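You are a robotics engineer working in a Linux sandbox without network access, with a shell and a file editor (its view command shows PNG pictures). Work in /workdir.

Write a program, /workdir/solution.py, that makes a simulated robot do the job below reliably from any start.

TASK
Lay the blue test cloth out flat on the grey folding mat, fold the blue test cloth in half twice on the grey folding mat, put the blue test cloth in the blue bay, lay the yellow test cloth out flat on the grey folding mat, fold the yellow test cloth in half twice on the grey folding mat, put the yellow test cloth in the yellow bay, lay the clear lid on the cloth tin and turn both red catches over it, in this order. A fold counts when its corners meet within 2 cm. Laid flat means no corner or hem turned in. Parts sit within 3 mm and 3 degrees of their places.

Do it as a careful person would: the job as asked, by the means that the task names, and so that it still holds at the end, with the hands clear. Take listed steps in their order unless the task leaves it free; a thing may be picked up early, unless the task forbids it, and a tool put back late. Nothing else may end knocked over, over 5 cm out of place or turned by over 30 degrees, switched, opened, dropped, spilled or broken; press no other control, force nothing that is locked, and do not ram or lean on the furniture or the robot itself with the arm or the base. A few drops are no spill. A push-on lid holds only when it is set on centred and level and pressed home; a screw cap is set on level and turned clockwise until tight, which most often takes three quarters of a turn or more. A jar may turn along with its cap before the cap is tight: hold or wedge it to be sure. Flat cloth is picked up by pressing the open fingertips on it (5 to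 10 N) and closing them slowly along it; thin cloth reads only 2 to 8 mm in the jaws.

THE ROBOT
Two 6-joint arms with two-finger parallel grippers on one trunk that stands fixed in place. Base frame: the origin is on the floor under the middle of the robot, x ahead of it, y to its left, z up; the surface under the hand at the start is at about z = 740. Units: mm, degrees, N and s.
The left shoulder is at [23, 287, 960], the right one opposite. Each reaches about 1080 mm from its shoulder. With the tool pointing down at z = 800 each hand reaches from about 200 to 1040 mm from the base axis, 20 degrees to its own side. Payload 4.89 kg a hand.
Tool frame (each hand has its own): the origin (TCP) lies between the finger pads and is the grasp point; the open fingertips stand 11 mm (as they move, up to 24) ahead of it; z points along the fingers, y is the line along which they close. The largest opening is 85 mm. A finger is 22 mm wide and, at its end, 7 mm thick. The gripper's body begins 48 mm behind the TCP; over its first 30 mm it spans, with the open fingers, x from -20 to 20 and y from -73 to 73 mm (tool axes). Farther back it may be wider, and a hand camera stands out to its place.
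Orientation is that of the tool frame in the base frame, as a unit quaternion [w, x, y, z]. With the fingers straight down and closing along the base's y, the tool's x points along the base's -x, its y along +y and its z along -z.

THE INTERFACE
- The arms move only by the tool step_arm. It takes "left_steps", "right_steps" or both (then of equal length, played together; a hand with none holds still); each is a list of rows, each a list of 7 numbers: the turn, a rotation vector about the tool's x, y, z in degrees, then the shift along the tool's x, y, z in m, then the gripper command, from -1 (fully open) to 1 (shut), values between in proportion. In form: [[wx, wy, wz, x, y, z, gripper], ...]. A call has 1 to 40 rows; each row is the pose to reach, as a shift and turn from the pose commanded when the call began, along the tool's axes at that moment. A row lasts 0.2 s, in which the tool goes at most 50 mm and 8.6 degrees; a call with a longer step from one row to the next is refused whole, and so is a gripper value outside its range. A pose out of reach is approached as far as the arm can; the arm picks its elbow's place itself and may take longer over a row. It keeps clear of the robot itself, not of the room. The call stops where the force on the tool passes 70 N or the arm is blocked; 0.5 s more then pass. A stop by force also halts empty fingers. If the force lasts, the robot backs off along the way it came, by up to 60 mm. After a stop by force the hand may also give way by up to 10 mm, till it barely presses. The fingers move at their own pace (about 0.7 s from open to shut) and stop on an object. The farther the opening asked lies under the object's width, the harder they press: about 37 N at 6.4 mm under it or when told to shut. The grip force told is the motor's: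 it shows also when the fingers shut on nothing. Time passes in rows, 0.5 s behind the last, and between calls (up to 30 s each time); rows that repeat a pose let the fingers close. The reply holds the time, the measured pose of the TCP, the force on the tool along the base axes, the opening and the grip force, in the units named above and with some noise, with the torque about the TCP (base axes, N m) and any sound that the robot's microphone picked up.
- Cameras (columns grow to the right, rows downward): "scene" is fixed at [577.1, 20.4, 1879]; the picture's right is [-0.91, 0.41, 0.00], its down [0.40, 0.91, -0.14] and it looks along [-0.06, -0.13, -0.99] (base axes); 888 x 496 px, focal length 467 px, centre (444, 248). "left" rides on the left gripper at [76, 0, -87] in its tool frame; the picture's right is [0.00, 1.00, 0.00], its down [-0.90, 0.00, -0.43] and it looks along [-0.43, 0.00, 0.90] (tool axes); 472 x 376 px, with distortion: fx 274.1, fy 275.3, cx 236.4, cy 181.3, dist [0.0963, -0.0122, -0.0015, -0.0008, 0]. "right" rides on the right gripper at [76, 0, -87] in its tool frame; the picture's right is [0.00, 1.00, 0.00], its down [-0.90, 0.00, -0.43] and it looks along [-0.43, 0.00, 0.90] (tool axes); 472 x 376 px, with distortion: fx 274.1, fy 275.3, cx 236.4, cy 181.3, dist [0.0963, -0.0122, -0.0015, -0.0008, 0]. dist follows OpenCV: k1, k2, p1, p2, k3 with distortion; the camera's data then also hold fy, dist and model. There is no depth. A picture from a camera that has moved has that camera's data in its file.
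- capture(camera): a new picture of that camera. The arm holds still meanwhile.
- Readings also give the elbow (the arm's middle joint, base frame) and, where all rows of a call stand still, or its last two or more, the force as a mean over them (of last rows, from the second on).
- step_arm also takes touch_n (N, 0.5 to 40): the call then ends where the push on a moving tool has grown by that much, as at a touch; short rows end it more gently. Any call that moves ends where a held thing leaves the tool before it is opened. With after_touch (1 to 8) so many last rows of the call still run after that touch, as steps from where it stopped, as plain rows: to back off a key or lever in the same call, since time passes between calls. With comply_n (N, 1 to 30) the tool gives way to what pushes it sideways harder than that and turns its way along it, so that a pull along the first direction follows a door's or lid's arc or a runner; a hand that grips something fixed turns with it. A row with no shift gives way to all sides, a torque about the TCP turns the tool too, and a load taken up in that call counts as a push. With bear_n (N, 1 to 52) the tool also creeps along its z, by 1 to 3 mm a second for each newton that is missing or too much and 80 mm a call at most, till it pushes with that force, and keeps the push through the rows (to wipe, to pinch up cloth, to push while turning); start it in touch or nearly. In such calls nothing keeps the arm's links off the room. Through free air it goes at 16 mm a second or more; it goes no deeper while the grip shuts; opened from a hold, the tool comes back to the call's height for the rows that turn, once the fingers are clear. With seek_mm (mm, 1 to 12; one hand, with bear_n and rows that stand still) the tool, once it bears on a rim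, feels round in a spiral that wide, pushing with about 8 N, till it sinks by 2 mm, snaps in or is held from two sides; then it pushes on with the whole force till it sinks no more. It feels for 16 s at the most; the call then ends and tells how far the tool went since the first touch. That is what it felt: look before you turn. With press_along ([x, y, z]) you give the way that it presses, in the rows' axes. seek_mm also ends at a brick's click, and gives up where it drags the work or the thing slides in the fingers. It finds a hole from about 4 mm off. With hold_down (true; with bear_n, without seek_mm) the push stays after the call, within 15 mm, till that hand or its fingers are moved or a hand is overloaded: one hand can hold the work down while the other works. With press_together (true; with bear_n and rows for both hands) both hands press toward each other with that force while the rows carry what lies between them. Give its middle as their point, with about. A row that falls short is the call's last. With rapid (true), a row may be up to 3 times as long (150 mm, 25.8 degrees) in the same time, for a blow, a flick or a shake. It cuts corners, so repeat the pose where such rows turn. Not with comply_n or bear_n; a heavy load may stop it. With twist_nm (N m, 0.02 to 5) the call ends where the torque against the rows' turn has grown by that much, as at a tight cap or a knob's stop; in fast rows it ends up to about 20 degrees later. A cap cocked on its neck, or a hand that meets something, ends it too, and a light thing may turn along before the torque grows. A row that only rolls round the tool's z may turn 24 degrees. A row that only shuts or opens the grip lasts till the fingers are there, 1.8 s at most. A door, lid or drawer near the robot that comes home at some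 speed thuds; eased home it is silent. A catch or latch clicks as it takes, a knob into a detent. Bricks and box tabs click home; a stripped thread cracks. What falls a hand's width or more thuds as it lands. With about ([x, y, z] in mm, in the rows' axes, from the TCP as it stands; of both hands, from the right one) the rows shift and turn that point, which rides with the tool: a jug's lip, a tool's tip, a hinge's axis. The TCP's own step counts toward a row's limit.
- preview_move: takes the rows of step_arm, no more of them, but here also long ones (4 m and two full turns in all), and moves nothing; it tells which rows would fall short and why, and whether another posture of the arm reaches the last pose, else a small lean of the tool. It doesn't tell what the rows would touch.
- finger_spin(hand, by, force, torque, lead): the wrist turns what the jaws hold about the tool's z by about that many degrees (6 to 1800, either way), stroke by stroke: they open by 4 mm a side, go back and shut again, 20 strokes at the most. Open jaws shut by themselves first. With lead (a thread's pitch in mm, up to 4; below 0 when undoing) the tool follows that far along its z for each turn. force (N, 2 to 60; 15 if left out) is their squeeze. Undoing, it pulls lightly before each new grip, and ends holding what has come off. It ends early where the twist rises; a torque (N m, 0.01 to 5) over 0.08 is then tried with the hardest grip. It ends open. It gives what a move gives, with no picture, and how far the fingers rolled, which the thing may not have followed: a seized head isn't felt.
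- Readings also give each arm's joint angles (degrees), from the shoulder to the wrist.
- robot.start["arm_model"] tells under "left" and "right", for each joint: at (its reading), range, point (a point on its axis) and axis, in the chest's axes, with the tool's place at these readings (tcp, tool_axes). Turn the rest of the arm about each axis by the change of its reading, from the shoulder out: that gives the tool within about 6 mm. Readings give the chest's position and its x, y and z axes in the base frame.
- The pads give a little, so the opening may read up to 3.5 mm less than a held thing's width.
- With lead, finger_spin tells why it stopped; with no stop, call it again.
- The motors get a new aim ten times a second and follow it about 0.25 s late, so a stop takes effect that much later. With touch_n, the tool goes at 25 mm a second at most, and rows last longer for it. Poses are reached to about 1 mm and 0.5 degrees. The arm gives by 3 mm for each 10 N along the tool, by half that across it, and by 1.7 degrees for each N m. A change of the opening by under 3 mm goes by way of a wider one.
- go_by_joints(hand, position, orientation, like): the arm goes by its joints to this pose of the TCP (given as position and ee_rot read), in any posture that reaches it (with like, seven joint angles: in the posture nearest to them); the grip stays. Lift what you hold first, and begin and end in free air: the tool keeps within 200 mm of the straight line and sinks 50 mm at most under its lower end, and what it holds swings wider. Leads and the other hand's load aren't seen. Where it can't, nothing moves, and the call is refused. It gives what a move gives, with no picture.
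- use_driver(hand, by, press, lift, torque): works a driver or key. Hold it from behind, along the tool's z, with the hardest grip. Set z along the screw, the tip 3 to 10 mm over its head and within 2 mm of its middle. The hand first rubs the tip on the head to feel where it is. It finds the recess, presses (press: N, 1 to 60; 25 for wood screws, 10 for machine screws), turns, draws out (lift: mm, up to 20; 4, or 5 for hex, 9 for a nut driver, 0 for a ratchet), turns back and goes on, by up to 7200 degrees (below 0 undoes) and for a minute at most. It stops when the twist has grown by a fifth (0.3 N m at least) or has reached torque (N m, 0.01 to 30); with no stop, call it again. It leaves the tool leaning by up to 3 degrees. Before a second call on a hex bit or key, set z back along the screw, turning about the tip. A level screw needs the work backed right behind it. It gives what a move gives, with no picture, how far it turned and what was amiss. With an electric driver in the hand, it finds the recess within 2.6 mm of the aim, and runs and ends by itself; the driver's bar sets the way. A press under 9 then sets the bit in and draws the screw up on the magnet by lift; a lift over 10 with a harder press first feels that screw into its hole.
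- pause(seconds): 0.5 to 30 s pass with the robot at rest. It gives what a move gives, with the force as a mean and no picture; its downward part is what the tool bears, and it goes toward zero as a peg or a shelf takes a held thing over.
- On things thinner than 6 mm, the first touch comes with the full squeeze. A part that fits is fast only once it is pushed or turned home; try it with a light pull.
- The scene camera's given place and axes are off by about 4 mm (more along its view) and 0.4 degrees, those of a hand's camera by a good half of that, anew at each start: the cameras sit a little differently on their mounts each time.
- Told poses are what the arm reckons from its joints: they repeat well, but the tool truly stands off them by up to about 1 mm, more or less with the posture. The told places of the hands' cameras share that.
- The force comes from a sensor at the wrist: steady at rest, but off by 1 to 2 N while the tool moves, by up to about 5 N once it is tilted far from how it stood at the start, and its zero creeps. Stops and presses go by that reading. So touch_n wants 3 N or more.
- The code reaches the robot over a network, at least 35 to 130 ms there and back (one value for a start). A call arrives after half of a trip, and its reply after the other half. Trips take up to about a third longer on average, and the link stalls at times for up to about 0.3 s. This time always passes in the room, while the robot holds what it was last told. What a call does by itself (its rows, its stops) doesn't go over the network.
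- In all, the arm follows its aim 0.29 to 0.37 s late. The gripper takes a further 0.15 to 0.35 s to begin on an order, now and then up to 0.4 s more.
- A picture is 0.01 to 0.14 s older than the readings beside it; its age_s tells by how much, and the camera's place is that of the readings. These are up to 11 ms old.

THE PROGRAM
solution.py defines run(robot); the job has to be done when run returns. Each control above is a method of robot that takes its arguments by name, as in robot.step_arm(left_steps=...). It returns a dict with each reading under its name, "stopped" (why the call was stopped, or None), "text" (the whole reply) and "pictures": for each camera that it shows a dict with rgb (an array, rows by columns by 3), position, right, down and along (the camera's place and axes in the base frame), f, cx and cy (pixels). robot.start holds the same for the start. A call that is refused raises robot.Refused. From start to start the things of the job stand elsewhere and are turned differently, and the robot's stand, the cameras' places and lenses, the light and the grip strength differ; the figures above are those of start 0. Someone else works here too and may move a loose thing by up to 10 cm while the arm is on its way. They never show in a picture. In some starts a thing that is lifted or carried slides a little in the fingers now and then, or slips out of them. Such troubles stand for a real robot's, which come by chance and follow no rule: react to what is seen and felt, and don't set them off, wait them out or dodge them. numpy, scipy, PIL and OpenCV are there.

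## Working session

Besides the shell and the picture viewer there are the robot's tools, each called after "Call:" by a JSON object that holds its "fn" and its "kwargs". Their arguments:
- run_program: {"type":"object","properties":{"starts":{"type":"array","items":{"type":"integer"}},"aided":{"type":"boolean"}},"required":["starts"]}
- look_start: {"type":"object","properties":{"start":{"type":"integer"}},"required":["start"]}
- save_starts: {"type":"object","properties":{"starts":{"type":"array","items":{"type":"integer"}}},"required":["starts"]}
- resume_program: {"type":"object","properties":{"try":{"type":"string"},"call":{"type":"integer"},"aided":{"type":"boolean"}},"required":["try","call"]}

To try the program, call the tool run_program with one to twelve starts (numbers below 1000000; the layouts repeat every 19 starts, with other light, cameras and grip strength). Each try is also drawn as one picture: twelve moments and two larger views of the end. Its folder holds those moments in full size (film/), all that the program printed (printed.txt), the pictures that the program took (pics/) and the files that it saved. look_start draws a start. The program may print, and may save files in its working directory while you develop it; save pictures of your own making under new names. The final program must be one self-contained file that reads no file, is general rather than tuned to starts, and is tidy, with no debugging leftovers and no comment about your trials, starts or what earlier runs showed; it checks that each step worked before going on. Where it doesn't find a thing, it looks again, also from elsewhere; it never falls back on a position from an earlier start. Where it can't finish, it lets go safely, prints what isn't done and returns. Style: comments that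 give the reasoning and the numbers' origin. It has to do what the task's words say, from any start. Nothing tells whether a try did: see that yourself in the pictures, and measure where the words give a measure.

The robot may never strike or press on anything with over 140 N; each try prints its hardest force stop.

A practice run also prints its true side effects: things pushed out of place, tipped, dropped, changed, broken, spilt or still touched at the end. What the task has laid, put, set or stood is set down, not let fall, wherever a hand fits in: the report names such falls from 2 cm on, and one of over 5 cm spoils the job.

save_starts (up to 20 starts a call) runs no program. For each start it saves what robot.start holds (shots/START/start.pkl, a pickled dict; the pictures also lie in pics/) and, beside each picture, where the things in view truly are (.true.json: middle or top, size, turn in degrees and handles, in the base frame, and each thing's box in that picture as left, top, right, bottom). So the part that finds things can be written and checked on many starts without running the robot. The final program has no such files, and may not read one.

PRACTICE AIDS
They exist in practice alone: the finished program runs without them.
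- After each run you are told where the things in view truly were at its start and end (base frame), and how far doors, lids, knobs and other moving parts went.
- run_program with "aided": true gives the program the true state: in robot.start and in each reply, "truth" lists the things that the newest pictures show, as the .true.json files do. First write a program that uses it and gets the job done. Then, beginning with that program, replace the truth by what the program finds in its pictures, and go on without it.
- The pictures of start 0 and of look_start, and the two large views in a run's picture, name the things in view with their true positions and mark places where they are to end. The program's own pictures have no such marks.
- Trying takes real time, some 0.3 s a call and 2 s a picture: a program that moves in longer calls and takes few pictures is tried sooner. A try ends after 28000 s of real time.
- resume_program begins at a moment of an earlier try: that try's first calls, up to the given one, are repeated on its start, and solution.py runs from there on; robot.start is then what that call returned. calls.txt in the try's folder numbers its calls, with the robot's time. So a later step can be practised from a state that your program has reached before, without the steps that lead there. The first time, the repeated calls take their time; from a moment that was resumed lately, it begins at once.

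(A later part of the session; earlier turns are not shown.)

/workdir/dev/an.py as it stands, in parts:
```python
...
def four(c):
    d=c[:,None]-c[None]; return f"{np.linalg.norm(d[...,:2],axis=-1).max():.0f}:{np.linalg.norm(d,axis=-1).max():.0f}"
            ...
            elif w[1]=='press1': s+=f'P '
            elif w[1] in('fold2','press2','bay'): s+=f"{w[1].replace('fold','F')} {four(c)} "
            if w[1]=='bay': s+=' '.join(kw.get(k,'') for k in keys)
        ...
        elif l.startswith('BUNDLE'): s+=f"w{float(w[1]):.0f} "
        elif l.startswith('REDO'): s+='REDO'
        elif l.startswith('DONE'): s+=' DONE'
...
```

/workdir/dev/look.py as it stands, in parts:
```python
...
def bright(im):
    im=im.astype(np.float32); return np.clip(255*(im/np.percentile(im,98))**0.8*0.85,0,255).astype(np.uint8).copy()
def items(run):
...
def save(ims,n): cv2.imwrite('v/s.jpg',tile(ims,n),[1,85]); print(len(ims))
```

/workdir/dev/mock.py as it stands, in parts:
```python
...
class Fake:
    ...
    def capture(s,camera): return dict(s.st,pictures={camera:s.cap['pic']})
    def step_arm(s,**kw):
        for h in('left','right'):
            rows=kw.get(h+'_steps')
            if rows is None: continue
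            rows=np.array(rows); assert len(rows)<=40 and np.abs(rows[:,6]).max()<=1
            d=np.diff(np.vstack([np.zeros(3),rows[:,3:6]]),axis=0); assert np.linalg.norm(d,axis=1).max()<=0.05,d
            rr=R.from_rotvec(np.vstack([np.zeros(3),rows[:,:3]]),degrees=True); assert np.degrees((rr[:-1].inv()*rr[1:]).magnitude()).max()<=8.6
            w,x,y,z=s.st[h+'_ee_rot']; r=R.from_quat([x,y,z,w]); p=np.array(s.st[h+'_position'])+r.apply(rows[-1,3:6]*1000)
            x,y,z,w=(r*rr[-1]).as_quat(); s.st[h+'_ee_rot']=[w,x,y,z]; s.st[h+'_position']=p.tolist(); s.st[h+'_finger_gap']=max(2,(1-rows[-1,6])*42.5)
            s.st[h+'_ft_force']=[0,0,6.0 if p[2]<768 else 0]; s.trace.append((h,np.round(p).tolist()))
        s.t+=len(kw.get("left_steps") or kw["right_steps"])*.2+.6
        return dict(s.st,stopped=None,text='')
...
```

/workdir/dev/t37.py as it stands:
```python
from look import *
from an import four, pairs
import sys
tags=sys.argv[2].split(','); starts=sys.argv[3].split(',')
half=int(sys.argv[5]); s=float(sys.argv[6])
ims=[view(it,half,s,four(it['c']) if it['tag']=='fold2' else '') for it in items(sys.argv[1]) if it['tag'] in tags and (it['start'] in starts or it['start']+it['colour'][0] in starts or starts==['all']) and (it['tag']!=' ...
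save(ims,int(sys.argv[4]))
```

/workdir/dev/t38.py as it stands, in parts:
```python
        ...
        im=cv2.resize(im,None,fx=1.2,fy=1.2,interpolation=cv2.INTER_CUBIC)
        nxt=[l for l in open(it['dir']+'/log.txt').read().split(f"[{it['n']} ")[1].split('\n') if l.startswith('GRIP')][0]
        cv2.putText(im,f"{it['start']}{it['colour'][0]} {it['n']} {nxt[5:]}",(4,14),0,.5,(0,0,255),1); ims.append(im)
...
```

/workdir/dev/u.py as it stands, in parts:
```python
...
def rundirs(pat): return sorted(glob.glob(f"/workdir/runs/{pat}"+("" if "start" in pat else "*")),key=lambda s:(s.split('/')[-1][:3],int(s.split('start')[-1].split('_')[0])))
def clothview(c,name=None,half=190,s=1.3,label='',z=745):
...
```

Call:
{"fn": "run_program", "kwargs": {"starts": [144,145,146,147,148,149,150,151,152,153,154,155], "aided": true}}

```text
start 144: the program ran to its end; ended at 608 s after 258 calls; force stops 0; side effects: none; picture: runs/065_start144/film.png
truly, at the start (base frame, mm): blue test cloth middle [909.0, 57.0, 754.0], its own corners [[813.0, 61.0, 741.0], [783.0, 14.0, 741.0], [958.0, -65.0, 764.0], [996.0, 132.0, 745.0]], 40% lying open; grey folding mat top [595.0, -82.0, 742.0], turned -90.0 degrees; blue bay top [550.0, -442.0, 744.0], turned -90.0 degrees; yellow test cloth middle [959.0, -198.0, 755.0], its own corners [[952.0, -151.0, 741.0], [881.0, -191.0, 759.0], [962.0, -324.0, 741.0], [1038.0, -199.0, 741.0]], 27% lying open; yellow bay top [730.0, -442.0, 744.0], turned -90.0 degrees; clear tin lid middle [708.0, 286.0, 757.0], turned 98.0 degrees; front turn catch middle [448.0, -438.0, 800.0], turned to -0.0 degrees (shut 0.0, open 90.0); cloth tin middle [640.0, -442.0, 765.0], turned -90.0 degrees; back turn catch middle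 [832.0, -438.0, 800.0], turned to 0.0 degrees (shut 0.0, open 90.0)
truly, at the end (base frame, mm): blue test cloth middle [547.0, -433.0, 747.0], its own corners [[608.0, -373.0, 745.0], [615.0, -370.0, 746.0], [618.0, -370.0, 747.0], [611.0, -369.0, 747.0]], 27% lying open; grey folding mat top [595.0, -82.0, 742.0], turned -90.0 degrees; blue bay top [550.0, -442.0, 744.0], turned -90.0 degrees; yellow test cloth middle [739.0, -445.0, 752.0], its own corners [[662.0, -389.0, 745.0], [647.0, -413.0, 746.0], [711.0, -387.0, 751.0], [660.0, -409.0, 745.0]], 28% lying open; yellow bay top [730.0, -442.0, 744.0], turned -90.0 degrees; clear tin lid middle [708.0, 286.0, 757.0], turned 98.0 degrees; back turn catch middle [832.0, -438.0, 800.0], turned to 0.0 degrees (shut 0.0, open 90.0); cloth tin middle [640.0, -442.0, 765.0], turned -90.0 degrees; front turn catch middle [448.0, -438.0, 800.0], turned to 0.0 degrees (shut 0.0, open 90.0)
truly, parts that move: front turn catch turns from 0 (shut) to 90 (open) degrees: -0 at the start, -0 to -0 on the way, 0 at the end; back turn catch turns from 0 (shut) to 90 (open) degrees: 0 at the start, 0 to 0 on the way, 0 at the end

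start 145: the program ran to its end; ended at 626 s after 263 calls; force stops 1, the hardest at 70 N; side effects: none; picture: runs/065_start145/film.png
truly, at the start (base frame, mm): blue test cloth middle [847.0, -9.0, 757.0], its own corners [[756.0, -13.0, 741.0], [760.0, -91.0, 741.0], [868.0, -118.0, 743.0], [964.0, 81.0, 743.0]], 40% lying open; grey folding mat top [495.0, -182.0, 742.0], turned -90.0 degrees; blue bay top [450.0, -542.0, 744.0], turned -90.0 degrees; yellow test cloth middle [796.0, -295.0, 756.0], its own corners [[789.0, -234.0, 740.0], [718.0, -294.0, 756.0], [820.0, -417.0, 741.0], [882.0, -293.0, 741.0]], 28% lying open; yellow bay top [630.0, -542.0, 744.0], turned -90.0 degrees; clear tin lid middle [527.0, 79.0, 759.0], turned 161.0 degrees; cloth tin middle [540.0, -542.0, 765.0], turned -90.0 degrees; back turn catch middle [732.0, -538.0, 800.0], turned to 0.0 degrees (shut 0.0, open 90.0); front turn catch middle [348.0, -538.0, 800.0], turned to -0.0 degrees (shut 0.0, open 90.0)
truly, at the end (base frame, mm): blue test cloth middle [450.0, -537.0, 747.0], its own corners [[513.0, -479.0, 745.0], [520.0, -478.0, 745.0], [520.0, -473.0, 748.0], [514.0, -475.0, 753.0]], 27% lying open; grey folding mat top [495.0, -182.0, 742.0], turned -90.0 degrees; blue bay top [450.0, -542.0, 744.0], turned -90.0 degrees; yellow test cloth middle [635.0, -537.0, 747.0], its own corners [[573.0, -480.0, 745.0], [568.0, -472.0, 750.0], [565.0, -474.0, 750.0], [564.0, -479.0, 746.0]], 27% lying open; yellow bay top [630.0, -542.0, 744.0], turned -90.0 degrees; clear tin lid middle [500.0, 183.0, 757.0], turned 90.0 degrees; back turn catch middle [732.0, -538.0, 800.0], turned to 0.0 degrees (shut 0.0, open 90.0); cloth tin middle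 [540.0, -542.0, 765.0], turned -90.0 degrees; front turn catch middle [348.0, -538.0, 800.0], turned to 0.0 degrees (shut 0.0, open 90.0)
truly, parts that move: back turn catch turns from 0 (shut) to 90 (open) degrees: 0 at the start, 0 to 0 on the way, 0 at the end; front turn catch turns from 0 (shut) to 90 (open) degrees: -0 at the start, -0 to -0 on the way, 0 at the end

start 146: the program ran to its end; ended at 529 s after 218 calls; force stops 0; side effects: none; picture: runs/065_start146/film.png
truly, at the start (base frame, mm): blue test cloth middle [887.0, 69.0, 755.0], its own corners [[797.0, 79.0, 741.0], [808.0, -7.0, 741.0], [912.0, -24.0, 741.0], [1024.0, 121.0, 742.0]], 36% lying open; grey folding mat top [545.0, -82.0, 742.0], turned -90.0 degrees; blue bay top [500.0, -442.0, 744.0], turned -90.0 degrees; yellow test cloth middle [919.0, -206.0, 761.0], its own corners [[910.0, -151.0, 754.0], [866.0, -249.0, 741.0], [972.0, -317.0, 741.0], [994.0, -158.0, 741.0]], 25% lying open; yellow bay top [680.0, -442.0, 744.0], turned -90.0 degrees; clear tin lid middle [562.0, 241.0, 758.0], turned 90.0 degrees; front turn catch middle [398.0, -438.0, 800.0], turned to -0.0 degrees (shut 0.0, open 90.0); cloth tin middle [590.0, -442.0, 765.0], turned -90.0 degrees; back turn catch middle [782.0, -438.0, 800.0], turned to 0.0 degrees (shut 0.0, open 90.0)
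truly, at the end (base frame, mm): blue test cloth middle [510.0, -434.0, 747.0], its own corners [[572.0, -371.0, 745.0], [579.0, -372.0, 745.0], [581.0, -374.0, 746.0], [578.0, -374.0, 753.0]], 27% lying open; grey folding mat top [545.0, -82.0, 742.0], turned -90.0 degrees; blue bay top [500.0, -442.0, 744.0], turned -90.0 degrees; yellow test cloth middle [459.0, -73.0, 747.0], its own corners [[465.0, 74.0, 743.0], [492.0, -50.0, 753.0], [428.0, -254.0, 743.0], [608.0, -90.0, 754.0]], 66% lying open; yellow bay top [680.0, -442.0, 744.0], turned -90.0 degrees; clear tin lid middle [562.0, 241.0, 758.0], turned 90.0 degrees
truly, parts that move: front turn catch turns from 0 (shut) to 90 (open) degrees: -0 at the start, -0 to -0 on the way, 0 at the end; back turn catch turns from 0 (shut) to 90 (open) degrees: 0 at the start, 0 to 0 on the way, 0 at the end
EXC ~~^^^^^^^^^^^
  File "solution.py", line 1438, in enough
    if arms.state['time_s'] > LIMIT: raise Trouble('time')
                                     ^^^^^^^^^^^^^^^^^^^^^
<run_path>.Trouble: time

start 147: the program ran to its end; ended at 547 s after 232 calls; force stops 0; side effects: none; picture: runs/065_start147/film.png
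truly, at the start (base frame, mm): blue test cloth middle [809.0, 57.0, 754.0], its own corners [[713.0, 61.0, 741.0], [683.0, 14.0, 741.0], [858.0, -65.0, 764.0], [896.0, 132.0, 745.0]], 40% lying open; grey folding mat top [495.0, -82.0, 742.0], turned -90.0 degrees; blue bay top [450.0, -442.0, 744.0], turned -90.0 degrees; yellow test cloth middle [839.0, -202.0, 754.0], its own corners [[796.0, -133.0, 753.0], [770.0, -228.0, 748.0], [889.0, -316.0, 742.0], [905.0, -159.0, 741.0]], 32% lying open; yellow bay top [630.0, -442.0, 744.0], turned -90.0 degrees; clear tin lid middle [683.0, 293.0, 757.0], turned 90.0 degrees; back turn catch middle [732.0, -438.0, 800.0], turned to 0.0 degrees (shut 0.0, open 90.0); cloth tin middle [540.0, -442.0, 765.0], turned -90.0 degrees; front turn catch middle [348.0, -438.0, 800.0], turned to -0.0 degrees (shut 0.0, open 90.0)
truly, at the end (base frame, mm): blue test cloth middle [473.0, -94.0, 744.0], its own corners [[603.0, 47.0, 744.0], [337.0, 33.0, 754.0], [345.0, -240.0, 748.0], [616.0, -209.0, 744.0]], 96% lying open; grey folding mat top [495.0, -82.0, 742.0], turned -90.0 degrees; blue bay top [450.0, -442.0, 744.0], turned -90.0 degrees; yellow test cloth middle [839.0, -202.0, 754.0], its own corners [[796.0, -133.0, 753.0], [770.0, -228.0, 748.0], [889.0, -316.0, 742.0], [905.0, -159.0, 741.0]], 32% lying open; yellow bay top [630.0, -442.0, 744.0], turned -90.0 degrees; clear tin lid middle [683.0, 293.0, 757.0], turned 90.0 degrees
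truly, parts that move: back turn catch turns from 0 (shut) to 90 (open) degrees: 0 at the start, 0 to 0 on the way, 0 at the end; front turn catch turns from 0 (shut) to 90 (open) degrees: -0 at the start, -0 to -0 on the way, -0 at the end
EXC ~~^^^^^^^^^^^
  File "solution.py", line 1438, in enough
    if arms.state['time_s'] > LIMIT: raise Trouble('time')
                                     ^^^^^^^^^^^^^^^^^^^^^
<run_path>.Trouble: time

start 148: the program ran to its end; ended at 523 s after 219 calls; force stops 0; side effects: none; picture: runs/065_start148/film.png
truly, at the start (base frame, mm): blue test cloth middle [859.0, 57.0, 754.0], its own corners [[763.0, 61.0, 741.0], [733.0, 14.0, 741.0], [908.0, -65.0, 764.0], [946.0, 132.0, 745.0]], 40% lying open; grey folding mat top [545.0, -82.0, 742.0], turned -90.0 degrees; blue bay top [500.0, -442.0, 744.0], turned -90.0 degrees; yellow test cloth middle [898.0, -245.0, 754.0], its own corners [[877.0, -189.0, 740.0], [816.0, -260.0, 754.0], [954.0, -348.0, 741.0], [977.0, -232.0, 741.0]], 28% lying open; yellow bay top [680.0, -442.0, 744.0], turned -90.0 degrees; clear tin lid middle [650.0, 274.0, 757.0], turned -84.0 degrees; back turn catch middle [782.0, -438.0, 800.0], turned to 0.0 degrees (shut 0.0, open 90.0); cloth tin middle [590.0, -442.0, 765.0], turned -90.0 degrees; front turn catch middle [398.0, -438.0, 800.0], turned to -0.0 degrees (shut 0.0, open 90.0)
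truly, at the end (base frame, mm): blue test cloth middle [501.0, -435.0, 747.0], its own corners [[572.0, -374.0, 747.0], [572.0, -377.0, 745.0], [566.0, -375.0, 745.0], [568.0, -374.0, 748.0]], 27% lying open; grey folding mat top [545.0, -82.0, 742.0], turned -90.0 degrees; blue bay top [500.0, -442.0, 744.0], turned -90.0 degrees; yellow test cloth middle [646.0, -83.0, 748.0], its own corners [[526.0, -43.0, 746.0], [706.0, 78.0, 743.0], [538.0, -111.0, 743.0], [665.0, -214.0, 743.0]], 45% lying open; yellow bay top [680.0, -442.0, 744.0], turned -90.0 degrees; clear tin lid middle [650.0, 274.0, 757.0], turned -84.0 degrees
truly, parts that move: back turn catch turns from 0 (shut) to 90 (open) degrees: 0 at the start, 0 to 0 on the way, 0 at the end; front turn catch turns from 0 (shut) to 90 (open) degrees: -0 at the start, -0 to -0 on the way, 0 at the end
EXC ~~^^^^^^^^^^^
  File "solution.py", line 1438, in enough
    if arms.state['time_s'] > LIMIT: raise Trouble('time')
                                     ^^^^^^^^^^^^^^^^^^^^^
<run_path>.Trouble: time

start 149: the program ran to its end; ended at 595 s after 245 calls; force stops 1, the hardest at 70 N; side effects: none; picture: runs/065_start149/film.png
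truly, at the start (base frame, mm): blue test cloth middle [759.0, 31.0, 755.0], its own corners [[669.0, 41.0, 741.0], [680.0, -29.0, 741.0], [808.0, -88.0, 745.0], [884.0, 72.0, 747.0]], 35% lying open; grey folding mat top [445.0, -82.0, 742.0], turned -90.0 degrees; blue bay top [400.0, -442.0, 744.0], turned -90.0 degrees; yellow test cloth middle [781.0, -218.0, 757.0], its own corners [[761.0, -162.0, 741.0], [714.0, -238.0, 765.0], [810.0, -343.0, 741.0], [861.0, -201.0, 741.0]], 28% lying open; yellow bay top [580.0, -442.0, 744.0], turned -90.0 degrees; clear tin lid middle [545.0, 304.0, 757.0], turned -93.0 degrees; back turn catch middle [682.0, -438.0, 800.0], turned to 0.0 degrees (shut 0.0, open 90.0); cloth tin middle [490.0, -442.0, 765.0], turned -90.0 degrees; front turn catch middle [298.0, -438.0, 800.0], turned to -0.0 degrees (shut 0.0, open 90.0)
truly, at the end (base frame, mm): blue test cloth middle [402.0, -443.0, 747.0], its own corners [[473.0, -382.0, 747.0], [464.0, -386.0, 745.0], [475.0, -387.0, 745.0], [475.0, -386.0, 745.0]], 27% lying open; grey folding mat top [445.0, -82.0, 742.0], turned -90.0 degrees; blue bay top [400.0, -442.0, 744.0], turned -90.0 degrees; yellow test cloth middle [448.0, -182.0, 754.0], its own corners [[428.0, -241.0, 742.0], [379.0, -76.0, 744.0], [380.0, -83.0, 743.0], [433.0, -182.0, 743.0]], 34% lying open; yellow bay top [580.0, -442.0, 744.0], turned -90.0 degrees; clear tin lid middle [545.0, 304.0, 757.0], turned -93.0 degrees; front turn catch middle [298.0, -438.0, 800.0], turned to 0.0 degrees (shut 0.0, open 90.0); cloth tin middle [490.0, -442.0, 765.0], turned -90.0 degrees; back turn catch middle [682.0, -438.0, 800.0], turned to 0.0 degrees (shut 0.0, open 90.0)
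truly, parts that move: back turn catch turns from 0 (shut) to 90 (open) degrees: 0 at the start, 0 to 0 on the way, 0 at the end; front turn catch turns from 0 (shut) to 90 (open) degrees: -0 at the start, -0 to -0 on the way, 0 at the end

start 150: the program ran to its end; ended at 528 s after 218 calls; force stops 0; side effects: none; picture: runs/065_start150/film.png
truly, at the start (base frame, mm): blue test cloth middle [872.0, 40.0, 755.0], its own corners [[788.0, 50.0, 741.0], [806.0, -23.0, 741.0], [888.0, -62.0, 741.0], [997.0, 105.0, 745.0]], 37% lying open; grey folding mat top [545.0, -82.0, 742.0], turned -90.0 degrees; blue bay top [500.0, -442.0, 744.0], turned -90.0 degrees; yellow test cloth middle [903.0, -193.0, 758.0], its own corners [[889.0, -152.0, 741.0], [843.0, -231.0, 741.0], [958.0, -303.0, 741.0], [982.0, -144.0, 741.0]], 27% lying open; yellow bay top [680.0, -442.0, 744.0], turned -90.0 degrees; clear tin lid middle [507.0, 201.0, 759.0], turned 179.0 degrees; front turn catch middle [398.0, -438.0, 800.0], turned to -0.0 degrees (shut 0.0, open 90.0); cloth tin middle [590.0, -442.0, 765.0], turned -90.0 degrees; back turn catch middle [782.0, -438.0, 800.0], turned to 0.0 degrees (shut 0.0, open 90.0)
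truly, at the end (base frame, mm): blue test cloth middle [504.0, -437.0, 749.0], its own corners [[574.0, -379.0, 745.0], [573.0, -379.0, 746.0], [569.0, -394.0, 745.0], [574.0, -383.0, 745.0]], 25% lying open; grey folding mat top [545.0, -82.0, 742.0], turned -90.0 degrees; blue bay top [500.0, -442.0, 744.0], turned -90.0 degrees; yellow test cloth middle [636.0, -73.0, 749.0], its own corners [[539.0, 10.0, 743.0], [641.0, -238.0, 743.0], [528.0, -150.0, 743.0], [653.0, 51.0, 776.0]], 45% lying open; yellow bay top [680.0, -442.0, 744.0], turned -90.0 degrees; clear tin lid middle [551.0, 284.0, 757.0], turned 90.0 degrees
truly, parts that move: front turn catch turns from 0 (shut) to 90 (open) degrees: -0 at the start, -0 to -0 on the way, 0 at the end; back turn catch turns from 0 (shut) to 90 (open) degrees: 0 at the start, 0 to 0 on the way, 0 at the end
EXC ~~^^^^^^^^^^^
  File "solution.py", line 1438, in enough
    if arms.state['time_s'] > LIMIT: raise Trouble('time')
                                     ^^^^^^^^^^^^^^^^^^^^^
<run_path>.Trouble: time

start 151: the program ran to its end; ended at 532 s after 234 calls; force stops 0; side effects: none; picture: runs/065_start151/film.png
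truly, at the start (base frame, mm): blue test cloth middle [913.0, 60.0, 757.0], its own corners [[839.0, 50.0, 741.0], [846.0, -21.0, 741.0], [952.0, -51.0, 741.0], [1021.0, 142.0, 749.0]], 34% lying open; grey folding mat top [545.0, -82.0, 742.0], turned -90.0 degrees; blue bay top [500.0, -442.0, 744.0], turned -90.0 degrees; yellow test cloth middle [882.0, -204.0, 759.0], its own corners [[863.0, -153.0, 741.0], [835.0, -242.0, 747.0], [938.0, -316.0, 741.0], [945.0, -177.0, 741.0]], 27% lying open; yellow bay top [680.0, -442.0, 744.0], turned -90.0 degrees; clear tin lid middle [670.0, 304.0, 757.0], turned -94.0 degrees; front turn catch middle [398.0, -438.0, 800.0], turned to -0.0 degrees (shut 0.0, open 90.0); cloth tin middle [590.0, -442.0, 765.0], turned -90.0 degrees; back turn catch middle [782.0, -438.0, 800.0], turned to 0.0 degrees (shut 0.0, open 90.0)
truly, at the end (base frame, mm): blue test cloth middle [532.0, -94.0, 747.0], its own corners [[652.0, -30.0, 743.0], [648.0, -26.0, 743.0], [412.0, -31.0, 743.0], [415.0, -39.0, 744.0]], 45% lying open; grey folding mat top [545.0, -82.0, 742.0], turned -90.0 degrees; blue bay top [500.0, -442.0, 744.0], turned -90.0 degrees; yellow test cloth middle [882.0, -204.0, 759.0], its own corners [[863.0, -153.0, 741.0], [835.0, -242.0, 747.0], [938.0, -316.0, 741.0], [945.0, -177.0, 741.0]], 27% lying open; yellow bay top [680.0, -442.0, 744.0], turned -90.0 degrees; clear tin lid middle [670.0, 304.0, 757.0], turned -94.0 degrees
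truly, parts that move: front turn catch turns from 0 (shut) to 90 (open) degrees: -0 at the start, -0 to -0 on the way, -0 at the end; back turn catch turns from 0 (shut) to 90 (open) degrees: 0 at the start, 0 to 0 on the way, 0 at the end
EXC ~~^^^^^^^^^^^
  File "solution.py", line 1438, in enough
    if arms.state['time_s'] > LIMIT: raise Trouble('time')
                                     ^^^^^^^^^^^^^^^^^^^^^
<run_path>.Trouble: time

start 152: the program ran to its end; ended at 522 s after 220 calls; force stops 0; side effects: none; picture: runs/065_start152/film.png
truly, at the start (base frame, mm): blue test cloth middle [859.0, 57.0, 754.0], its own corners [[763.0, 61.0, 741.0], [733.0, 14.0, 741.0], [908.0, -65.0, 764.0], [946.0, 132.0, 745.0]], 40% lying open; grey folding mat top [545.0, -82.0, 742.0], turned -90.0 degrees; blue bay top [500.0, -442.0, 744.0], turned -90.0 degrees; yellow test cloth middle [867.0, -191.0, 761.0], its own corners [[837.0, -119.0, 756.0], [829.0, -224.0, 741.0], [920.0, -296.0, 741.0], [948.0, -167.0, 741.0]], 27% lying open; yellow bay top [680.0, -442.0, 744.0], turned -90.0 degrees; clear tin lid middle [659.0, 292.0, 757.0], turned 89.0 degrees; front turn catch middle [398.0, -438.0, 800.0], turned to -0.0 degrees (shut 0.0, open 90.0); cloth tin middle [590.0, -442.0, 765.0], turned -90.0 degrees; back turn catch middle [782.0, -438.0, 800.0], turned to 0.0 degrees (shut 0.0, open 90.0)
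truly, at the end (base frame, mm): blue test cloth middle [506.0, -436.0, 747.0], its own corners [[576.0, -381.0, 746.0], [573.0, -381.0, 745.0], [579.0, -382.0, 750.0], [581.0, -384.0, 749.0]], 27% lying open; grey folding mat top [545.0, -82.0, 742.0], turned -90.0 degrees; blue bay top [500.0, -442.0, 744.0], turned -90.0 degrees; yellow test cloth middle [636.0, -105.0, 750.0], its own corners [[554.0, 40.0, 743.0], [597.0, -40.0, 743.0], [656.0, -192.0, 745.0], [566.0, -160.0, 748.0]], 46% lying open; yellow bay top [680.0, -442.0, 744.0], turned -90.0 degrees; clear tin lid middle [659.0, 292.0, 757.0], turned 89.0 degrees
truly, parts that move: front turn catch turns from 0 (shut) to 90 (open) degrees: -0 at the start, -0 to -0 on the way, 0 at the end; back turn catch turns from 0 (shut) to 90 (open) degrees: 0 at the start, 0 to 0 on the way, 0 at the end
EXC ~~^^^^^^^^^^^
  File "solution.py", line 1438, in enough
    if arms.state['time_s'] > LIMIT: raise Trouble('time')
                                     ^^^^^^^^^^^^^^^^^^^^^
<run_path>.Trouble: time

start 153: the program ran to its end; ended at 644 s after 264 calls; force stops 0; side effects: none; picture: runs/065_start153/film.png
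truly, at the start (base frame, mm): blue test cloth middle [909.0, 57.0, 754.0], its own corners [[813.0, 61.0, 741.0], [783.0, 14.0, 741.0], [958.0, -65.0, 764.0], [996.0, 132.0, 745.0]], 40% lying open; grey folding mat top [595.0, -82.0, 742.0], turned -90.0 degrees; blue bay top [550.0, -442.0, 744.0], turned -90.0 degrees; yellow test cloth middle [966.0, -205.0, 757.0], its own corners [[936.0, -159.0, 740.0], [907.0, -245.0, 762.0], [1050.0, -291.0, 741.0], [1028.0, -160.0, 741.0]], 27% lying open; yellow bay top [730.0, -442.0, 744.0], turned -90.0 degrees; clear tin lid middle [609.0, 211.0, 759.0], turned -13.0 degrees; front turn catch middle [448.0, -438.0, 800.0], turned to -0.0 degrees (shut 0.0, open 90.0); cloth tin middle [640.0, -442.0, 765.0], turned -90.0 degrees
truly, at the end (base frame, mm): blue test cloth middle [613.0, -101.0, 759.0], its own corners [[641.0, -97.0, 743.0], [659.0, -78.0, 743.0], [593.0, 2.0, 743.0], [681.0, -75.0, 743.0]], 30% lying open; grey folding mat top [595.0, -82.0, 742.0], turned -90.0 degrees; blue bay top [550.0, -442.0, 744.0], turned -90.0 degrees; yellow test cloth middle [966.0, -205.0, 757.0], its own corners [[936.0, -159.0, 740.0], [907.0, -245.0, 762.0], [1050.0, -291.0, 741.0], [1028.0, -160.0, 741.0]], 27% lying open; yellow bay top [730.0, -442.0, 744.0], turned -90.0 degrees; clear tin lid middle [603.0, 285.0, 757.0], turned -90.0 degrees
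truly, parts that move: front turn catch turns from 0 (shut) to 90 (open) degrees: -0 at the start, -0 to -0 on the way, -0 at the end; back turn catch turns from 0 (shut) to 90 (open) degrees: 0 at the start, 0 to 0 on the way, 0 at the end
EXC ~~^^^^^^^^^^^
  File "solution.py", line 1438, in enough
    if arms.state['time_s'] > LIMIT: raise Trouble('time')
                                     ^^^^^^^^^^^^^^^^^^^^^
<run_path>.Trouble: time

start 154: the program ran to its end; ended at 551 s after 236 calls; force stops 0; side effects: none; picture: runs/065_start154/film.png
truly, at the start (base frame, mm): blue test cloth middle [853.0, -5.0, 757.0], its own corners [[763.0, 23.0, 741.0], [775.0, -55.0, 741.0], [885.0, -102.0, 741.0], [982.0, 28.0, 745.0]], 34% lying open; grey folding mat top [495.0, -132.0, 742.0], turned -90.0 degrees; blue bay top [450.0, -492.0, 744.0], turned -90.0 degrees; yellow test cloth middle [783.0, -250.0, 758.0], its own corners [[772.0, -199.0, 740.0], [716.0, -281.0, 741.0], [828.0, -365.0, 741.0], [863.0, -224.0, 741.0]], 28% lying open; yellow bay top [630.0, -492.0, 744.0], turned -90.0 degrees; clear tin lid middle [539.0, 128.0, 759.0], turned 172.0 degrees; front turn catch middle [348.0, -488.0, 800.0], turned to -0.0 degrees (shut 0.0, open 90.0); cloth tin middle [540.0, -492.0, 765.0], turned -90.0 degrees; back turn catch middle [732.0, -488.0, 800.0], turned to 0.0 degrees (shut 0.0, open 90.0)
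truly, at the end (base frame, mm): blue test cloth middle [445.0, -488.0, 747.0], its own corners [[515.0, -427.0, 751.0], [515.0, -427.0, 750.0], [514.0, -429.0, 745.0], [510.0, -441.0, 745.0]], 27% lying open; grey folding mat top [495.0, -132.0, 742.0], turned -90.0 degrees; blue bay top [450.0, -492.0, 744.0], turned -90.0 degrees; yellow test cloth middle [783.0, -250.0, 758.0], its own corners [[772.0, -199.0, 740.0], [716.0, -281.0, 741.0], [828.0, -365.0, 741.0], [863.0, -224.0, 741.0]], 28% lying open; yellow bay top [630.0, -492.0, 744.0], turned -90.0 degrees; clear tin lid middle [498.0, 231.0, 757.0], turned 90.0 degrees; front turn catch middle [348.0, -488.0, 800.0], turned to 0.0 degrees (shut 0.0, open 90.0); cloth tin middle [540.0, -492.0, 765.0], turned -90.0 degrees; back turn catch middle [732.0, -488.0, 800.0], turned to 0.0 degrees (shut 0.0, open 90.0)
truly, parts that move: front turn catch turns from 0 (shut) to 90 (open) degrees: -0 at the start, -0 to -0 on the way, 0 at the end; back turn catch turns from 0 (shut) to 90 (open) degrees: 0 at the start, 0 to 0 on the way, 0 at the end
EXC     ~~~~~~^^^
  File "solution.py", line 1438, in enough
    if arms.state['time_s'] > LIMIT: raise Trouble('time')
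                                     ^^^^^^^^^^^^^^^^^^^^^
<run_path>.Trouble: time

start 155: the program ran to its end; ended at 541 s after 237 calls; force stops 0; side effects: none; picture: runs/065_start155/film.png
truly, at the start (base frame, mm): blue test cloth middle [908.0, 15.0, 755.0], its own corners [[817.0, 43.0, 741.0], [861.0, -47.0, 741.0], [941.0, -74.0, 741.0], [1033.0, 86.0, 747.0]], 34% lying open; grey folding mat top [595.0, -132.0, 742.0], turned -90.0 degrees; blue bay top [550.0, -492.0, 744.0], turned -90.0 degrees; yellow test cloth middle [892.0, -236.0, 755.0], its own corners [[882.0, -181.0, 740.0], [814.0, -237.0, 752.0], [911.0, -353.0, 741.0], [977.0, -240.0, 741.0]], 28% lying open; yellow bay top [730.0, -492.0, 744.0], turned -90.0 degrees; clear tin lid middle [714.0, 235.0, 757.0], turned -88.0 degrees; cloth tin middle [640.0, -492.0, 765.0], turned -90.0 degrees; front turn catch middle [448.0, -488.0, 800.0], turned to -0.0 degrees (shut 0.0, open 90.0); back turn catch middle [832.0, -488.0, 800.0], turned to 0.0 degrees (shut 0.0, open 90.0)
truly, at the end (base frame, mm): blue test cloth middle [604.0, -65.0, 745.0], its own corners [[729.0, -191.0, 762.0], [719.0, 59.0, 743.0], [476.0, 83.0, 746.0], [474.0, -181.0, 760.0]], 92% lying open; grey folding mat top [595.0, -132.0, 742.0], turned -90.0 degrees; blue bay top [550.0, -492.0, 744.0], turned -90.0 degrees; yellow test cloth middle [892.0, -236.0, 755.0], its own corners [[882.0, -181.0, 740.0], [814.0, -237.0, 752.0], [911.0, -353.0, 741.0], [977.0, -240.0, 741.0]], 28% lying open; yellow bay top [730.0, -492.0, 744.0], turned -90.0 degrees; clear tin lid middle [714.0, 235.0, 757.0], turned -88.0 degrees
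truly, parts that move: front turn catch turns from 0 (shut) to 90 (open) degrees: -0 at the start, -0 to -0 on the way, -0 at the end; back turn catch turns from 0 (shut) to 90 (open) degrees: 0 at the start, 0 to 0 on the way, 0 at the end
EXC ~~^^^^^^^^^^^
  File "solution.py", line 1438, in enough
    if arms.state['time_s'] > LIMIT: raise Trouble('time')
                                     ^^^^^^^^^^^^^^^^^^^^^
<run_path>.Trouble: time
```

```bash
cd /workdir/dev; python3 - <<'E'
s=open('an.py').read()
s=s.replace("elif w[1] in('fold2','press2','bay'): s+=f\"{w[1].replace('fold','F')} {four(c)} \"","elif w[1] in('fold2','relay','bay'): s+=f\"{w[1].replace('fold','F').replace('relay','r')} {four(c)} \"")
s=s.replace("        elif l.startswith('REDO')","        elif l.startswith('HANG'): s+=f\"[{kw.get('hold','')}{kw.get('flip','')[:1].replace('1','')} {float(w[1]):.0f} {float(w[2]):.0f} {w[4]}] \"\n        elif l.startswith('STOWED'): s+=f\"S({float(w[1]):.0f} {float(w[2]):.0f} {float(w[3]):.0f}) \"\n        elif l.startswith('FISH'): s+='FISH '\n        elif l.startswith('REDO')")
open('an.py','w').write(s)
E
python3 an.py 065
```

```text
144b f>49 h>62 B>91 ~96 i98 q>96 ~99 | z4 F1 6:6/3:3 b0 F2 11:11 [D- 67 32 2.4] r 10:10 [A- 66 15 2.4] r 7:7 [A- 67 26 2.4] r 13:13 [A 65 9 2.8] bay 10:11 S(100 5 0) 
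144y f>47 B>68 B>89 ~95 q>96 ~98 | z1 F1 5:5/11:11 b-0 F2 14:17 [D- 66 37 2.4] r 27:27 [A- 67 42 1.6] r 38:39 [A 69 41 2.0] r 39:39 [D 71 45 2.4] bay 69:69 S(100 4 0)  t=608
145b f>41 B>62 B>90 ~96 q>(stop)92 ~99 | z9 F1 2:5/2:7 b-0 F2 13:14 [D 73 25 2.4] r 9:10 [A- 70 11 2.4] r 7:9 [D 69 9 2.4] r 7:9 [A- 69 13 2.4] bay 9:11 S(100 4 2) 
145y f>28 B>68 B>92 ~95 q>92 ~99 | z1 F1 3:3/6:6 b-1 F2 16:16 [D- 69 61 3.2] r 38:38 [D 68 26 3.5] r 8:9 [D- 69 13 2.7] r 10:10 [A- 68 11 2.7] bay 10:11 S(100 5 1)  t=626
146b f>38 h>75 B>92 ~95 q>90 ~99 i100 | z5 F1 4:7/2:6 b-0 F2 11:12 [A- 73 19 2.3] r 8:10 [D 68 10 2.7] r 6:10 [A 65 11 2.7] r 6:9 [D 65 15 2.7] bay 9:10 S(100 4 0) 
146y f>31 B>(reach)31 f>32 B>38 B>72 B>72 n>68 f>!67 B>#66 <run_path>.Trouble: time t=529
147b f>49 h>#79 h>82 h>92 ~100 | z2 F1 2:2/5:5 b-1 F2 97:97 REDO
147b B>27 n>24 f>39 B>41 n>(slip)!37 f>49 B>60 B>47 n>77 B>73 n>(slip)!78 B>94 ~96 i96 <run_path>.Trouble: time t=547
148b f>39 B>50 B>93 ~100 | z1 F1 4:4/2:2 b0 F2 10:10 [D- 68 14 2.5] r 5:7 [A -28 11 2.8] r 7:7 [A 67 7 2.8] r 7:8 [A- 64 8 2.8] bay 6:6 S(100 3 1) 
148y f>30 B>#42 B>(slip)!39 n>37 f>30 B>#43 B>81 B>87 q>#45 n>45 <run_path>.Trouble: time t=523
149b f>36 B>#70 h>98 | z7 F1 9:9/11:11 b-2 F2 61:61 [A- 62 35 2.0] r 28:28 [D- 69 15 2.3] r 14:14 [D 68 13 2.7] r 11:11 [D- 67 18 2.7] bay 12:12 S(100 4 1) 
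149y f>53 h>90 ~99 | z25 F1 1:1/6:6 b0 F2 12:12 [D 72 28 2.7] r 9:9 [A 69 30 2.3] r 8:8 [D- 71 21 2.7] r 6:6 [D- 67 14 3.1] bay 7:7 S(100 3 1) FISH (stop)(slip)!!bay 11:11 S(100 4 2)  t=595
150b f>38 B>37 n>44 B>50 B>83 h>83 n>!81 f>(slip)!80 h>87 q>97 ~98 | z2 F1 1:1/2:2 b-0 F2 17:17 [A 71 47 2.1] r 13:13 [A- 70 15 2.3] r 11:14 [A 71 10 2.7] r 5:7 [D 68 15 2.3] bay 16:16 S(100 5 1) 
150y f>34 B>45 <run_path>.Trouble: time t=528
151b f>63 h>68 h>94 ~100 | z3 F1 4:5/3:3 b-2 F2 114:114 REDO
151b B>33 n>36 f>30 B>44 B>73 B>73 n>(slip)!72 f>!71 B>83 h>95 ~98 i100 | z6 F1 4:4/3:3 b0 #| z6 F1 9:9/6:6 REDO<run_path>.Trouble: time t=532
152b f>51 h>65 B>75 h>87 q>93 ~100 | z1 F1 2:2/5:5 b0 F2 10:10 [A- 67 37 2.0] r 11:12 [D 68 27 2.4] r 10:11 [A- 67 20 2.8] r 6:8 [D- 66 17 2.8] bay 9:9 S(100 4 0) 
152y f>33 B>38 B>39 n>39 f>36 B>41 B>#42 n>46 <run_path>.Trouble: time t=522
153b f>58 h>60 n>(slip)!58 f>40 B>37 n>#34 f>41 B>69 B>92 ~93 q>97 ~99 | z16 F1 11:11/11:15 b-0 F2 34:38 [A- 69 48 1.7] r 100:100 REDO
153b B>95 ~96 q>98 ~100 | z18 F1 11:16/15:15 b-4 F2 26:27 #[D- 69 36 2.3] r 61:61 [A- 61 48 1.7] r 117:117 REDO<run_path>.Trouble: time t=644
154b f>40 B>56 B>#62 B>92 ~97 | z7 F1 5:6/4:8 b-0 (slip)!| z7 F1 8:8/2:4 REDO
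154b B>42 n>79 h>94 ~87 q>#94 ~97 i99 | z10 F1 5:11/4:4 b0 F2 18:19 [A- 70 24 2.2] r 14:16 [D- 74 24 1.4] r 14:16 [D 69 14 2.2] r 12:14 [A 69 17 2.2] bay 15:16 S(100 4 0) <run_path>.Trouble: time t=551
155b f>42 B>49 B>90 ~100 | z12 F1 5:5/4:5 b-0 (slip)!| z12 F1 6:6/5:5 REDO
155b B>72 B>96 ~99 (slip)!REDO
155b ~93 q>94 ~100 | z1 F1 4:4/5:5 b0 (slip)!| z1 F1 2:2/8:9 REDO
155b B>45 B>#63 B>76 h>83 q>87 ~92 <run_path>.Trouble: time t=541
```

```bash
cd /workdir/dev; python3 t37.py 065 fold2,relay 144y,145y,149b,153b,147b,151b,150b 6 110 0.9; for s in 144 145 149 153; do grep -E "^(QUAD|TRUE (fold2|relay|bay))" ../runs/065_start$s/log.txt | cut -c1-170 | sed "s/^/$s /" | tail -$([ $s = 149 ] && echo 22 || echo 11) | head -11; done
```

```text
23
144 TRUE bay blue [[608.0, -373.0, 745.0], [615.0, -370.0, 746.0], [618.0, -370.0, 747.0], [611.0, -369.0, 748.0]] 0.27 768.0
144 QUAD 50.5 [134.9, 275.7, 138.2, 276.9] [0.7, 2.9, 1.5, 2.2] [3.9, 9.2, 1.2, 6.4]
144 TRUE fold2 yellow [[639.0, -32.0, 744.0], [630.0, -34.0, 743.0], [637.0, -39.0, 756.0], [632.0, -44.0, 754.0]] 0.26 764.0
144 QUAD 25.0 [133.2, 133.3, 141.7, 138.8] [2.3, 2.0, 0.6, 1.8] [7.2, 8.9, 4.1, 5.1]
144 TRUE relay yellow [[540.0, -37.0, 743.0], [548.0, -37.0, 744.0], [562.0, -52.0, 743.0], [542.0, -59.0, 743.0]] 0.25 776.0
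144 QUAD 26.7 [143.7, 140.9, 130.6, 150.8] [0.9, 3.4, 4.8, 2.0] [3.9, 7.8, 11.3, 7.8]
144 TRUE relay yellow [[663.0, -40.0, 743.0], [675.0, -65.0, 743.0], [641.0, -47.0, 746.0], [664.0, -50.0, 744.0]] 0.27 770.0
144 QUAD 26.9 [134.4, 139.6, 141.7, 154.8] [3.5, 3.4, 8.6, 1.0] [6.9, 11.9, 11.1, 12.7]
144 TRUE relay yellow [[654.0, -37.0, 743.0], [669.0, -64.0, 743.0], [634.0, -46.0, 745.0], [659.0, -54.0, 744.0]] 0.26 771.0
144 QUAD 26.8 [135.9, 141.8, 140.2, 152.0] [3.5, 3.6, 9.2, 1.2] [6.3, 12.1, 9.7, 14.1]
144 TRUE bay yellow [[662.0, -389.0, 745.0], [647.0, -413.0, 746.0], [711.0, -387.0, 751.0], [660.0, -409.0, 745.0]] 0.28 780.0
145 TRUE bay blue [[513.0, -479.0, 745.0], [520.0, -478.0, 745.0], [520.0, -473.0, 748.0], [514.0, -475.0, 754.0]] 0.27 760.0
145 QUAD 50.9 [136.4, 276.8, 137.8, 275.3] [0.5, 1.2, 1.2, 0.8] [2.6, 2.6, 4.0, 3.9]
145 TRUE fold2 yellow [[540.0, -66.0, 745.0], [535.0, -75.0, 743.0], [537.0, -72.0, 744.0], [543.0, -61.0, 743.0]] 0.27 763.0
145 QUAD 26.5 [135.9, 137.7, 148.0, 141.0] [0.9, 2.3, 1.0, 0.5] [2.7, 4.6, 10.6, 4.4]
145 TRUE relay yellow [[455.0, -110.0, 743.0], [445.0, -73.0, 746.0], [442.0, -78.0, 747.0], [437.0, -89.0, 743.0]] 0.26 765.0
145 QUAD 26.3 [135.0, 142.5, 138.0, 145.5] [1.6, 1.2, 1.6, 1.2] [6.9, 2.7, 6.5, 6.7]
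145 TRUE relay yellow [[443.0, -72.0, 743.0], [441.0, -70.0, 747.0], [435.0, -73.0, 747.0], [435.0, -73.0, 745.0]] 0.27 755.0
145 QUAD 26.3 [138.2, 142.1, 136.1, 143.4] [1.2, 0.6, 1.2, 0.9] [5.0, 3.8, 3.7, 7.2]
145 TRUE relay yellow [[546.0, -63.0, 745.0], [546.0, -64.0, 743.0], [554.0, -69.0, 743.0], [555.0, -68.0, 743.0]] 0.27 756.0
145 QUAD 26.3 [139.0, 138.0, 136.8, 146.1] [0.8, 1.0, 0.9, 1.0] [7.8, 3.0, 4.3, 4.4]
145 TRUE bay yellow [[573.0, -480.0, 745.0], [568.0, -472.0, 750.0], [565.0, -474.0, 750.0], [564.0, -479.0, 746.0]] 0.27 761.0
149 QUAD 51.0 [134.5, 277.2, 138.0, 281.5] [0.7, 1.8, 1.3, 1.4] [4.5, 9.7, 3.1, 3.8]
149 TRUE fold2 blue [[497.0, -40.0, 743.0], [445.0, -9.0, 749.0], [488.0, -19.0, 743.0], [492.0, -33.0, 743.0]] 0.26 765.0
149 QUAD 26.1 [130.3, 146.3, 150.8, 133.3] [8.7, 2.8, 4.6, 8.2] [8.3, 8.5, 8.8, 12.6]
149 TRUE relay blue [[399.0, -22.0, 743.0], [409.0, -18.0, 744.0], [383.0, -29.0, 744.0], [385.0, -27.0, 744.0]] 0.27 761.0
149 QUAD 27.0 [140.8, 142.9, 134.6, 151.1] [1.1, 1.0, 4.1, 5.3] [11.1, 5.2, 7.1, 11.2]
149 TRUE relay blue [[494.0, -31.0, 744.0], [490.0, -31.0, 743.0], [500.0, -33.0, 743.0], [503.0, -35.0, 743.0]] 0.28 757.0
149 QUAD 26.6 [138.6, 138.7, 138.2, 149.4] [1.5, 0.6, 1.1, 1.9] [13.2, 2.1, 3.7, 5.4]
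149 TRUE relay blue [[498.0, -43.0, 744.0], [492.0, -45.0, 743.0], [503.0, -48.0, 743.0], [503.0, -47.0, 744.0]] 0.27 759.0
149 QUAD 26.3 [137.4, 140.2, 138.2, 144.8] [1.6, 0.7, 0.8, 0.7] [8.8, 2.2, 4.3, 3.8]
149 TRUE bay blue [[473.0, -383.0, 746.0], [464.0, -386.0, 745.0], [476.0, -387.0, 745.0], [475.0, -386.0, 745.0]] 0.27 765.0
149 QUAD 51.7 [137.1, 279.4, 140.2, 275.2] [1.0, 0.8, 1.7, 0.6] [3.4, 2.1, 1.8, 4.4]
153 TRUE fold2 blue [[644.0, -40.0, 743.0], [642.0, -42.0, 746.0], [638.0, -34.0, 745.0], [610.0, -42.0, 760.0]] 0.26 779.0
153 QUAD 24.3 [133.7, 134.0, 144.2, 128.1] [1.9, 2.7, 0.7, 1.4] [8.3, 9.9, 7.9, 7.0]
153 TRUE relay blue [[539.0, -22.0, 743.0], [512.0, -118.0, 743.0], [528.0, -91.0, 743.0], [573.0, -39.0, 743.0]] 0.31 781.0
153 QUAD 31.0 [167.5, 166.4, 131.6, 166.5] [15.2, 5.5, 10.1, 7.6] [4.2, 22.1, 11.4, 16.7]
153 QUAD 50.7 [136.8, 274.5, 138.0, 274.5] [1.1, 1.4, 2.3, 1.1] [3.6, 1.2, 0.2, 7.6]
153 TRUE fold2 blue [[642.0, -25.0, 746.0], [634.0, -45.0, 743.0], [636.0, -40.0, 748.0], [622.0, -41.0, 756.0]] 0.26 764.0
153 QUAD 25.6 [132.4, 137.1, 146.1, 136.8] [2.6, 4.8, 1.1, 4.8] [11.6, 2.7, 3.3, 4.3]
153 TRUE relay blue [[527.0, -39.0, 743.0], [544.0, -56.0, 755.0], [585.0, -20.0, 748.0], [564.0, -31.0, 743.0]] 0.28 774.0
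153 QUAD 28.7 [149.6, 151.0, 130.5, 154.2] [2.9, 4.0, 9.8, 9.4] [12.6, 5.4, 9.6, 10.5]
153 TRUE relay blue [[641.0, -97.0, 743.0], [659.0, -78.0, 743.0], [593.0, 2.0, 743.0], [681.0, -75.0, 743.0]] 0.3 793.0
153 QUAD 29.9 [134.3, 186.0, 128.0, 165.7] [17.9, 7.8, 11.6, 15.1] [27.6, 15.1, 18.4, 9.5]
```

View /workdir/dev/v/s.jpg

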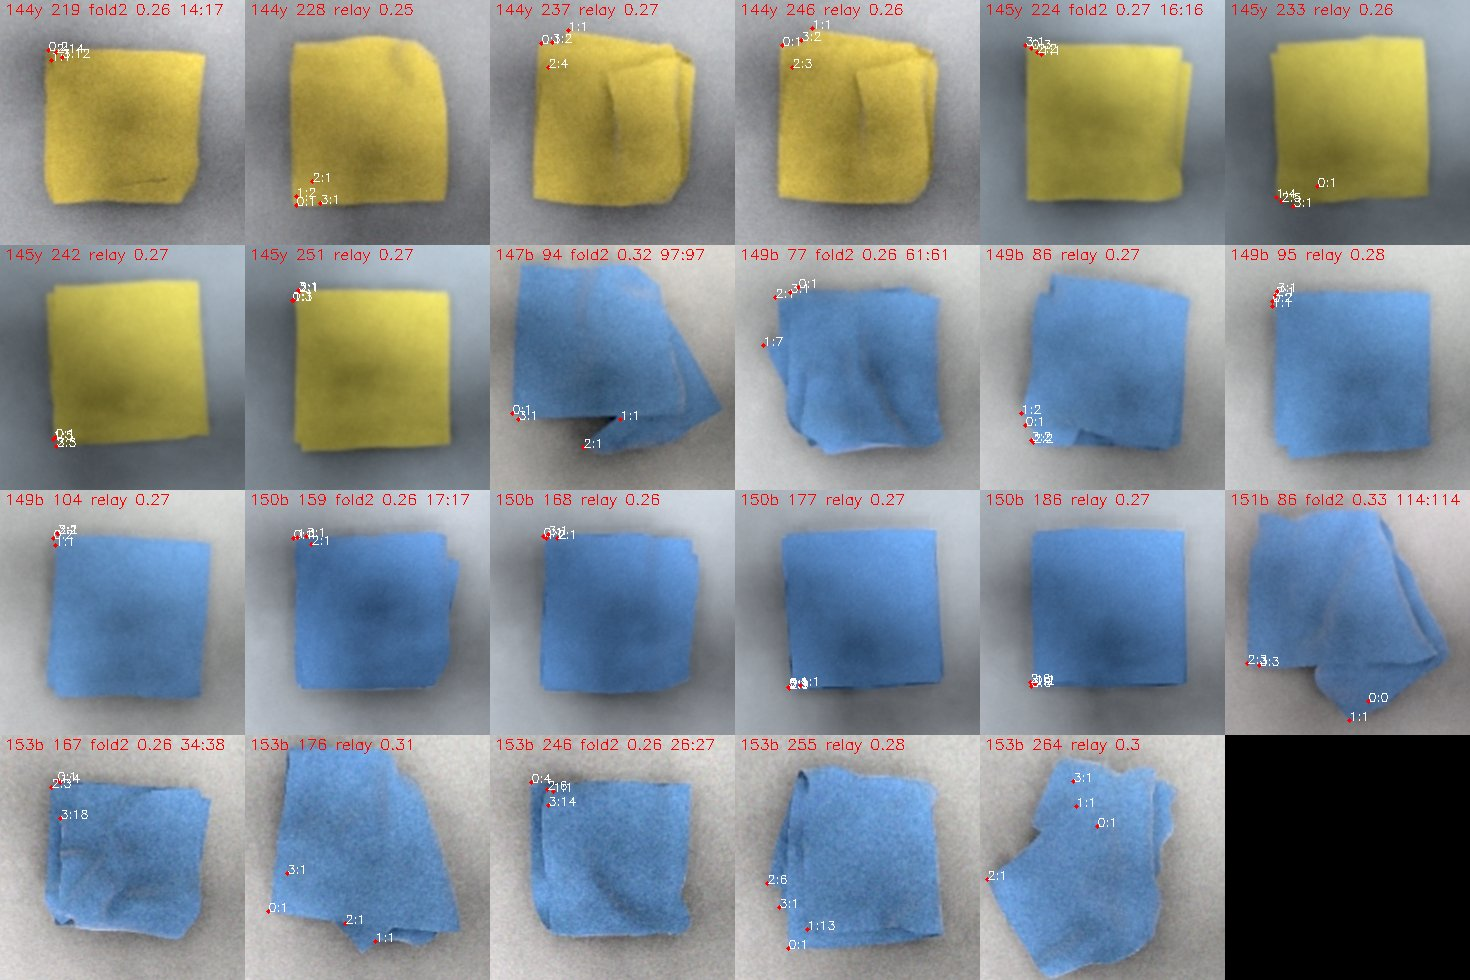

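```bash
cd /workdir/dev; cat > t45.py <<'E'
from look import *
import sys,ast,re
# flatten sequences with the grips chosen next
starts=sys.argv[2].split(','); ims=[]
for d in rundirs(sys.argv[1]):
    L=open(d+'/log.txt').read().split('\n')
    for it in items(d.split('/')[-1]):
        if it['start']+it['colour'][0] not in starts or it['tag'][:2]!='it' or it['tag']=='it0' and len(sys.argv)<4: continue
        i=next(k for k,l in enumerate(L) if l.startswith(f"[{it['n']} "))
        lab=''; pts=[]
        for l in L[i+1:]:
            if l.startswith('CHOICE'): lab+=l.split()[1]
            if l.startswith('FETCH'): lab+='fetch'
            if l.startswith('GRIP'):
                lab+=' '+l[5:]; pts=[ast.literal_eval(x) for x in re.findall(r'[lr]:(\[[^\]]*\])',prev)]; break
            if 'step_arm' in l: prev=l
        t=it['cap']['truth'][it['colour']+' test cloth']; x,y,_=t['centre']; half=200; s=1.65
        im=bright(clothview(it['cap'],it['colour'],half=half,s=s,label=f"{it['start']}{it['colour'][0]} {it['tag']} {it['op']}"))
        cv2.putText(im,lab,(4,236),0,.5,(0,0,255),1)
        for p in pts: cv2.circle(im,(int((y+half-p[1])/s),int((x+half-p[0])/s)),7,(0,255,0),1)
        ims.append(im)
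save(ims,6)
E
python3 t45.py 065 146y,148y,152y,150y
```

```text
29
```

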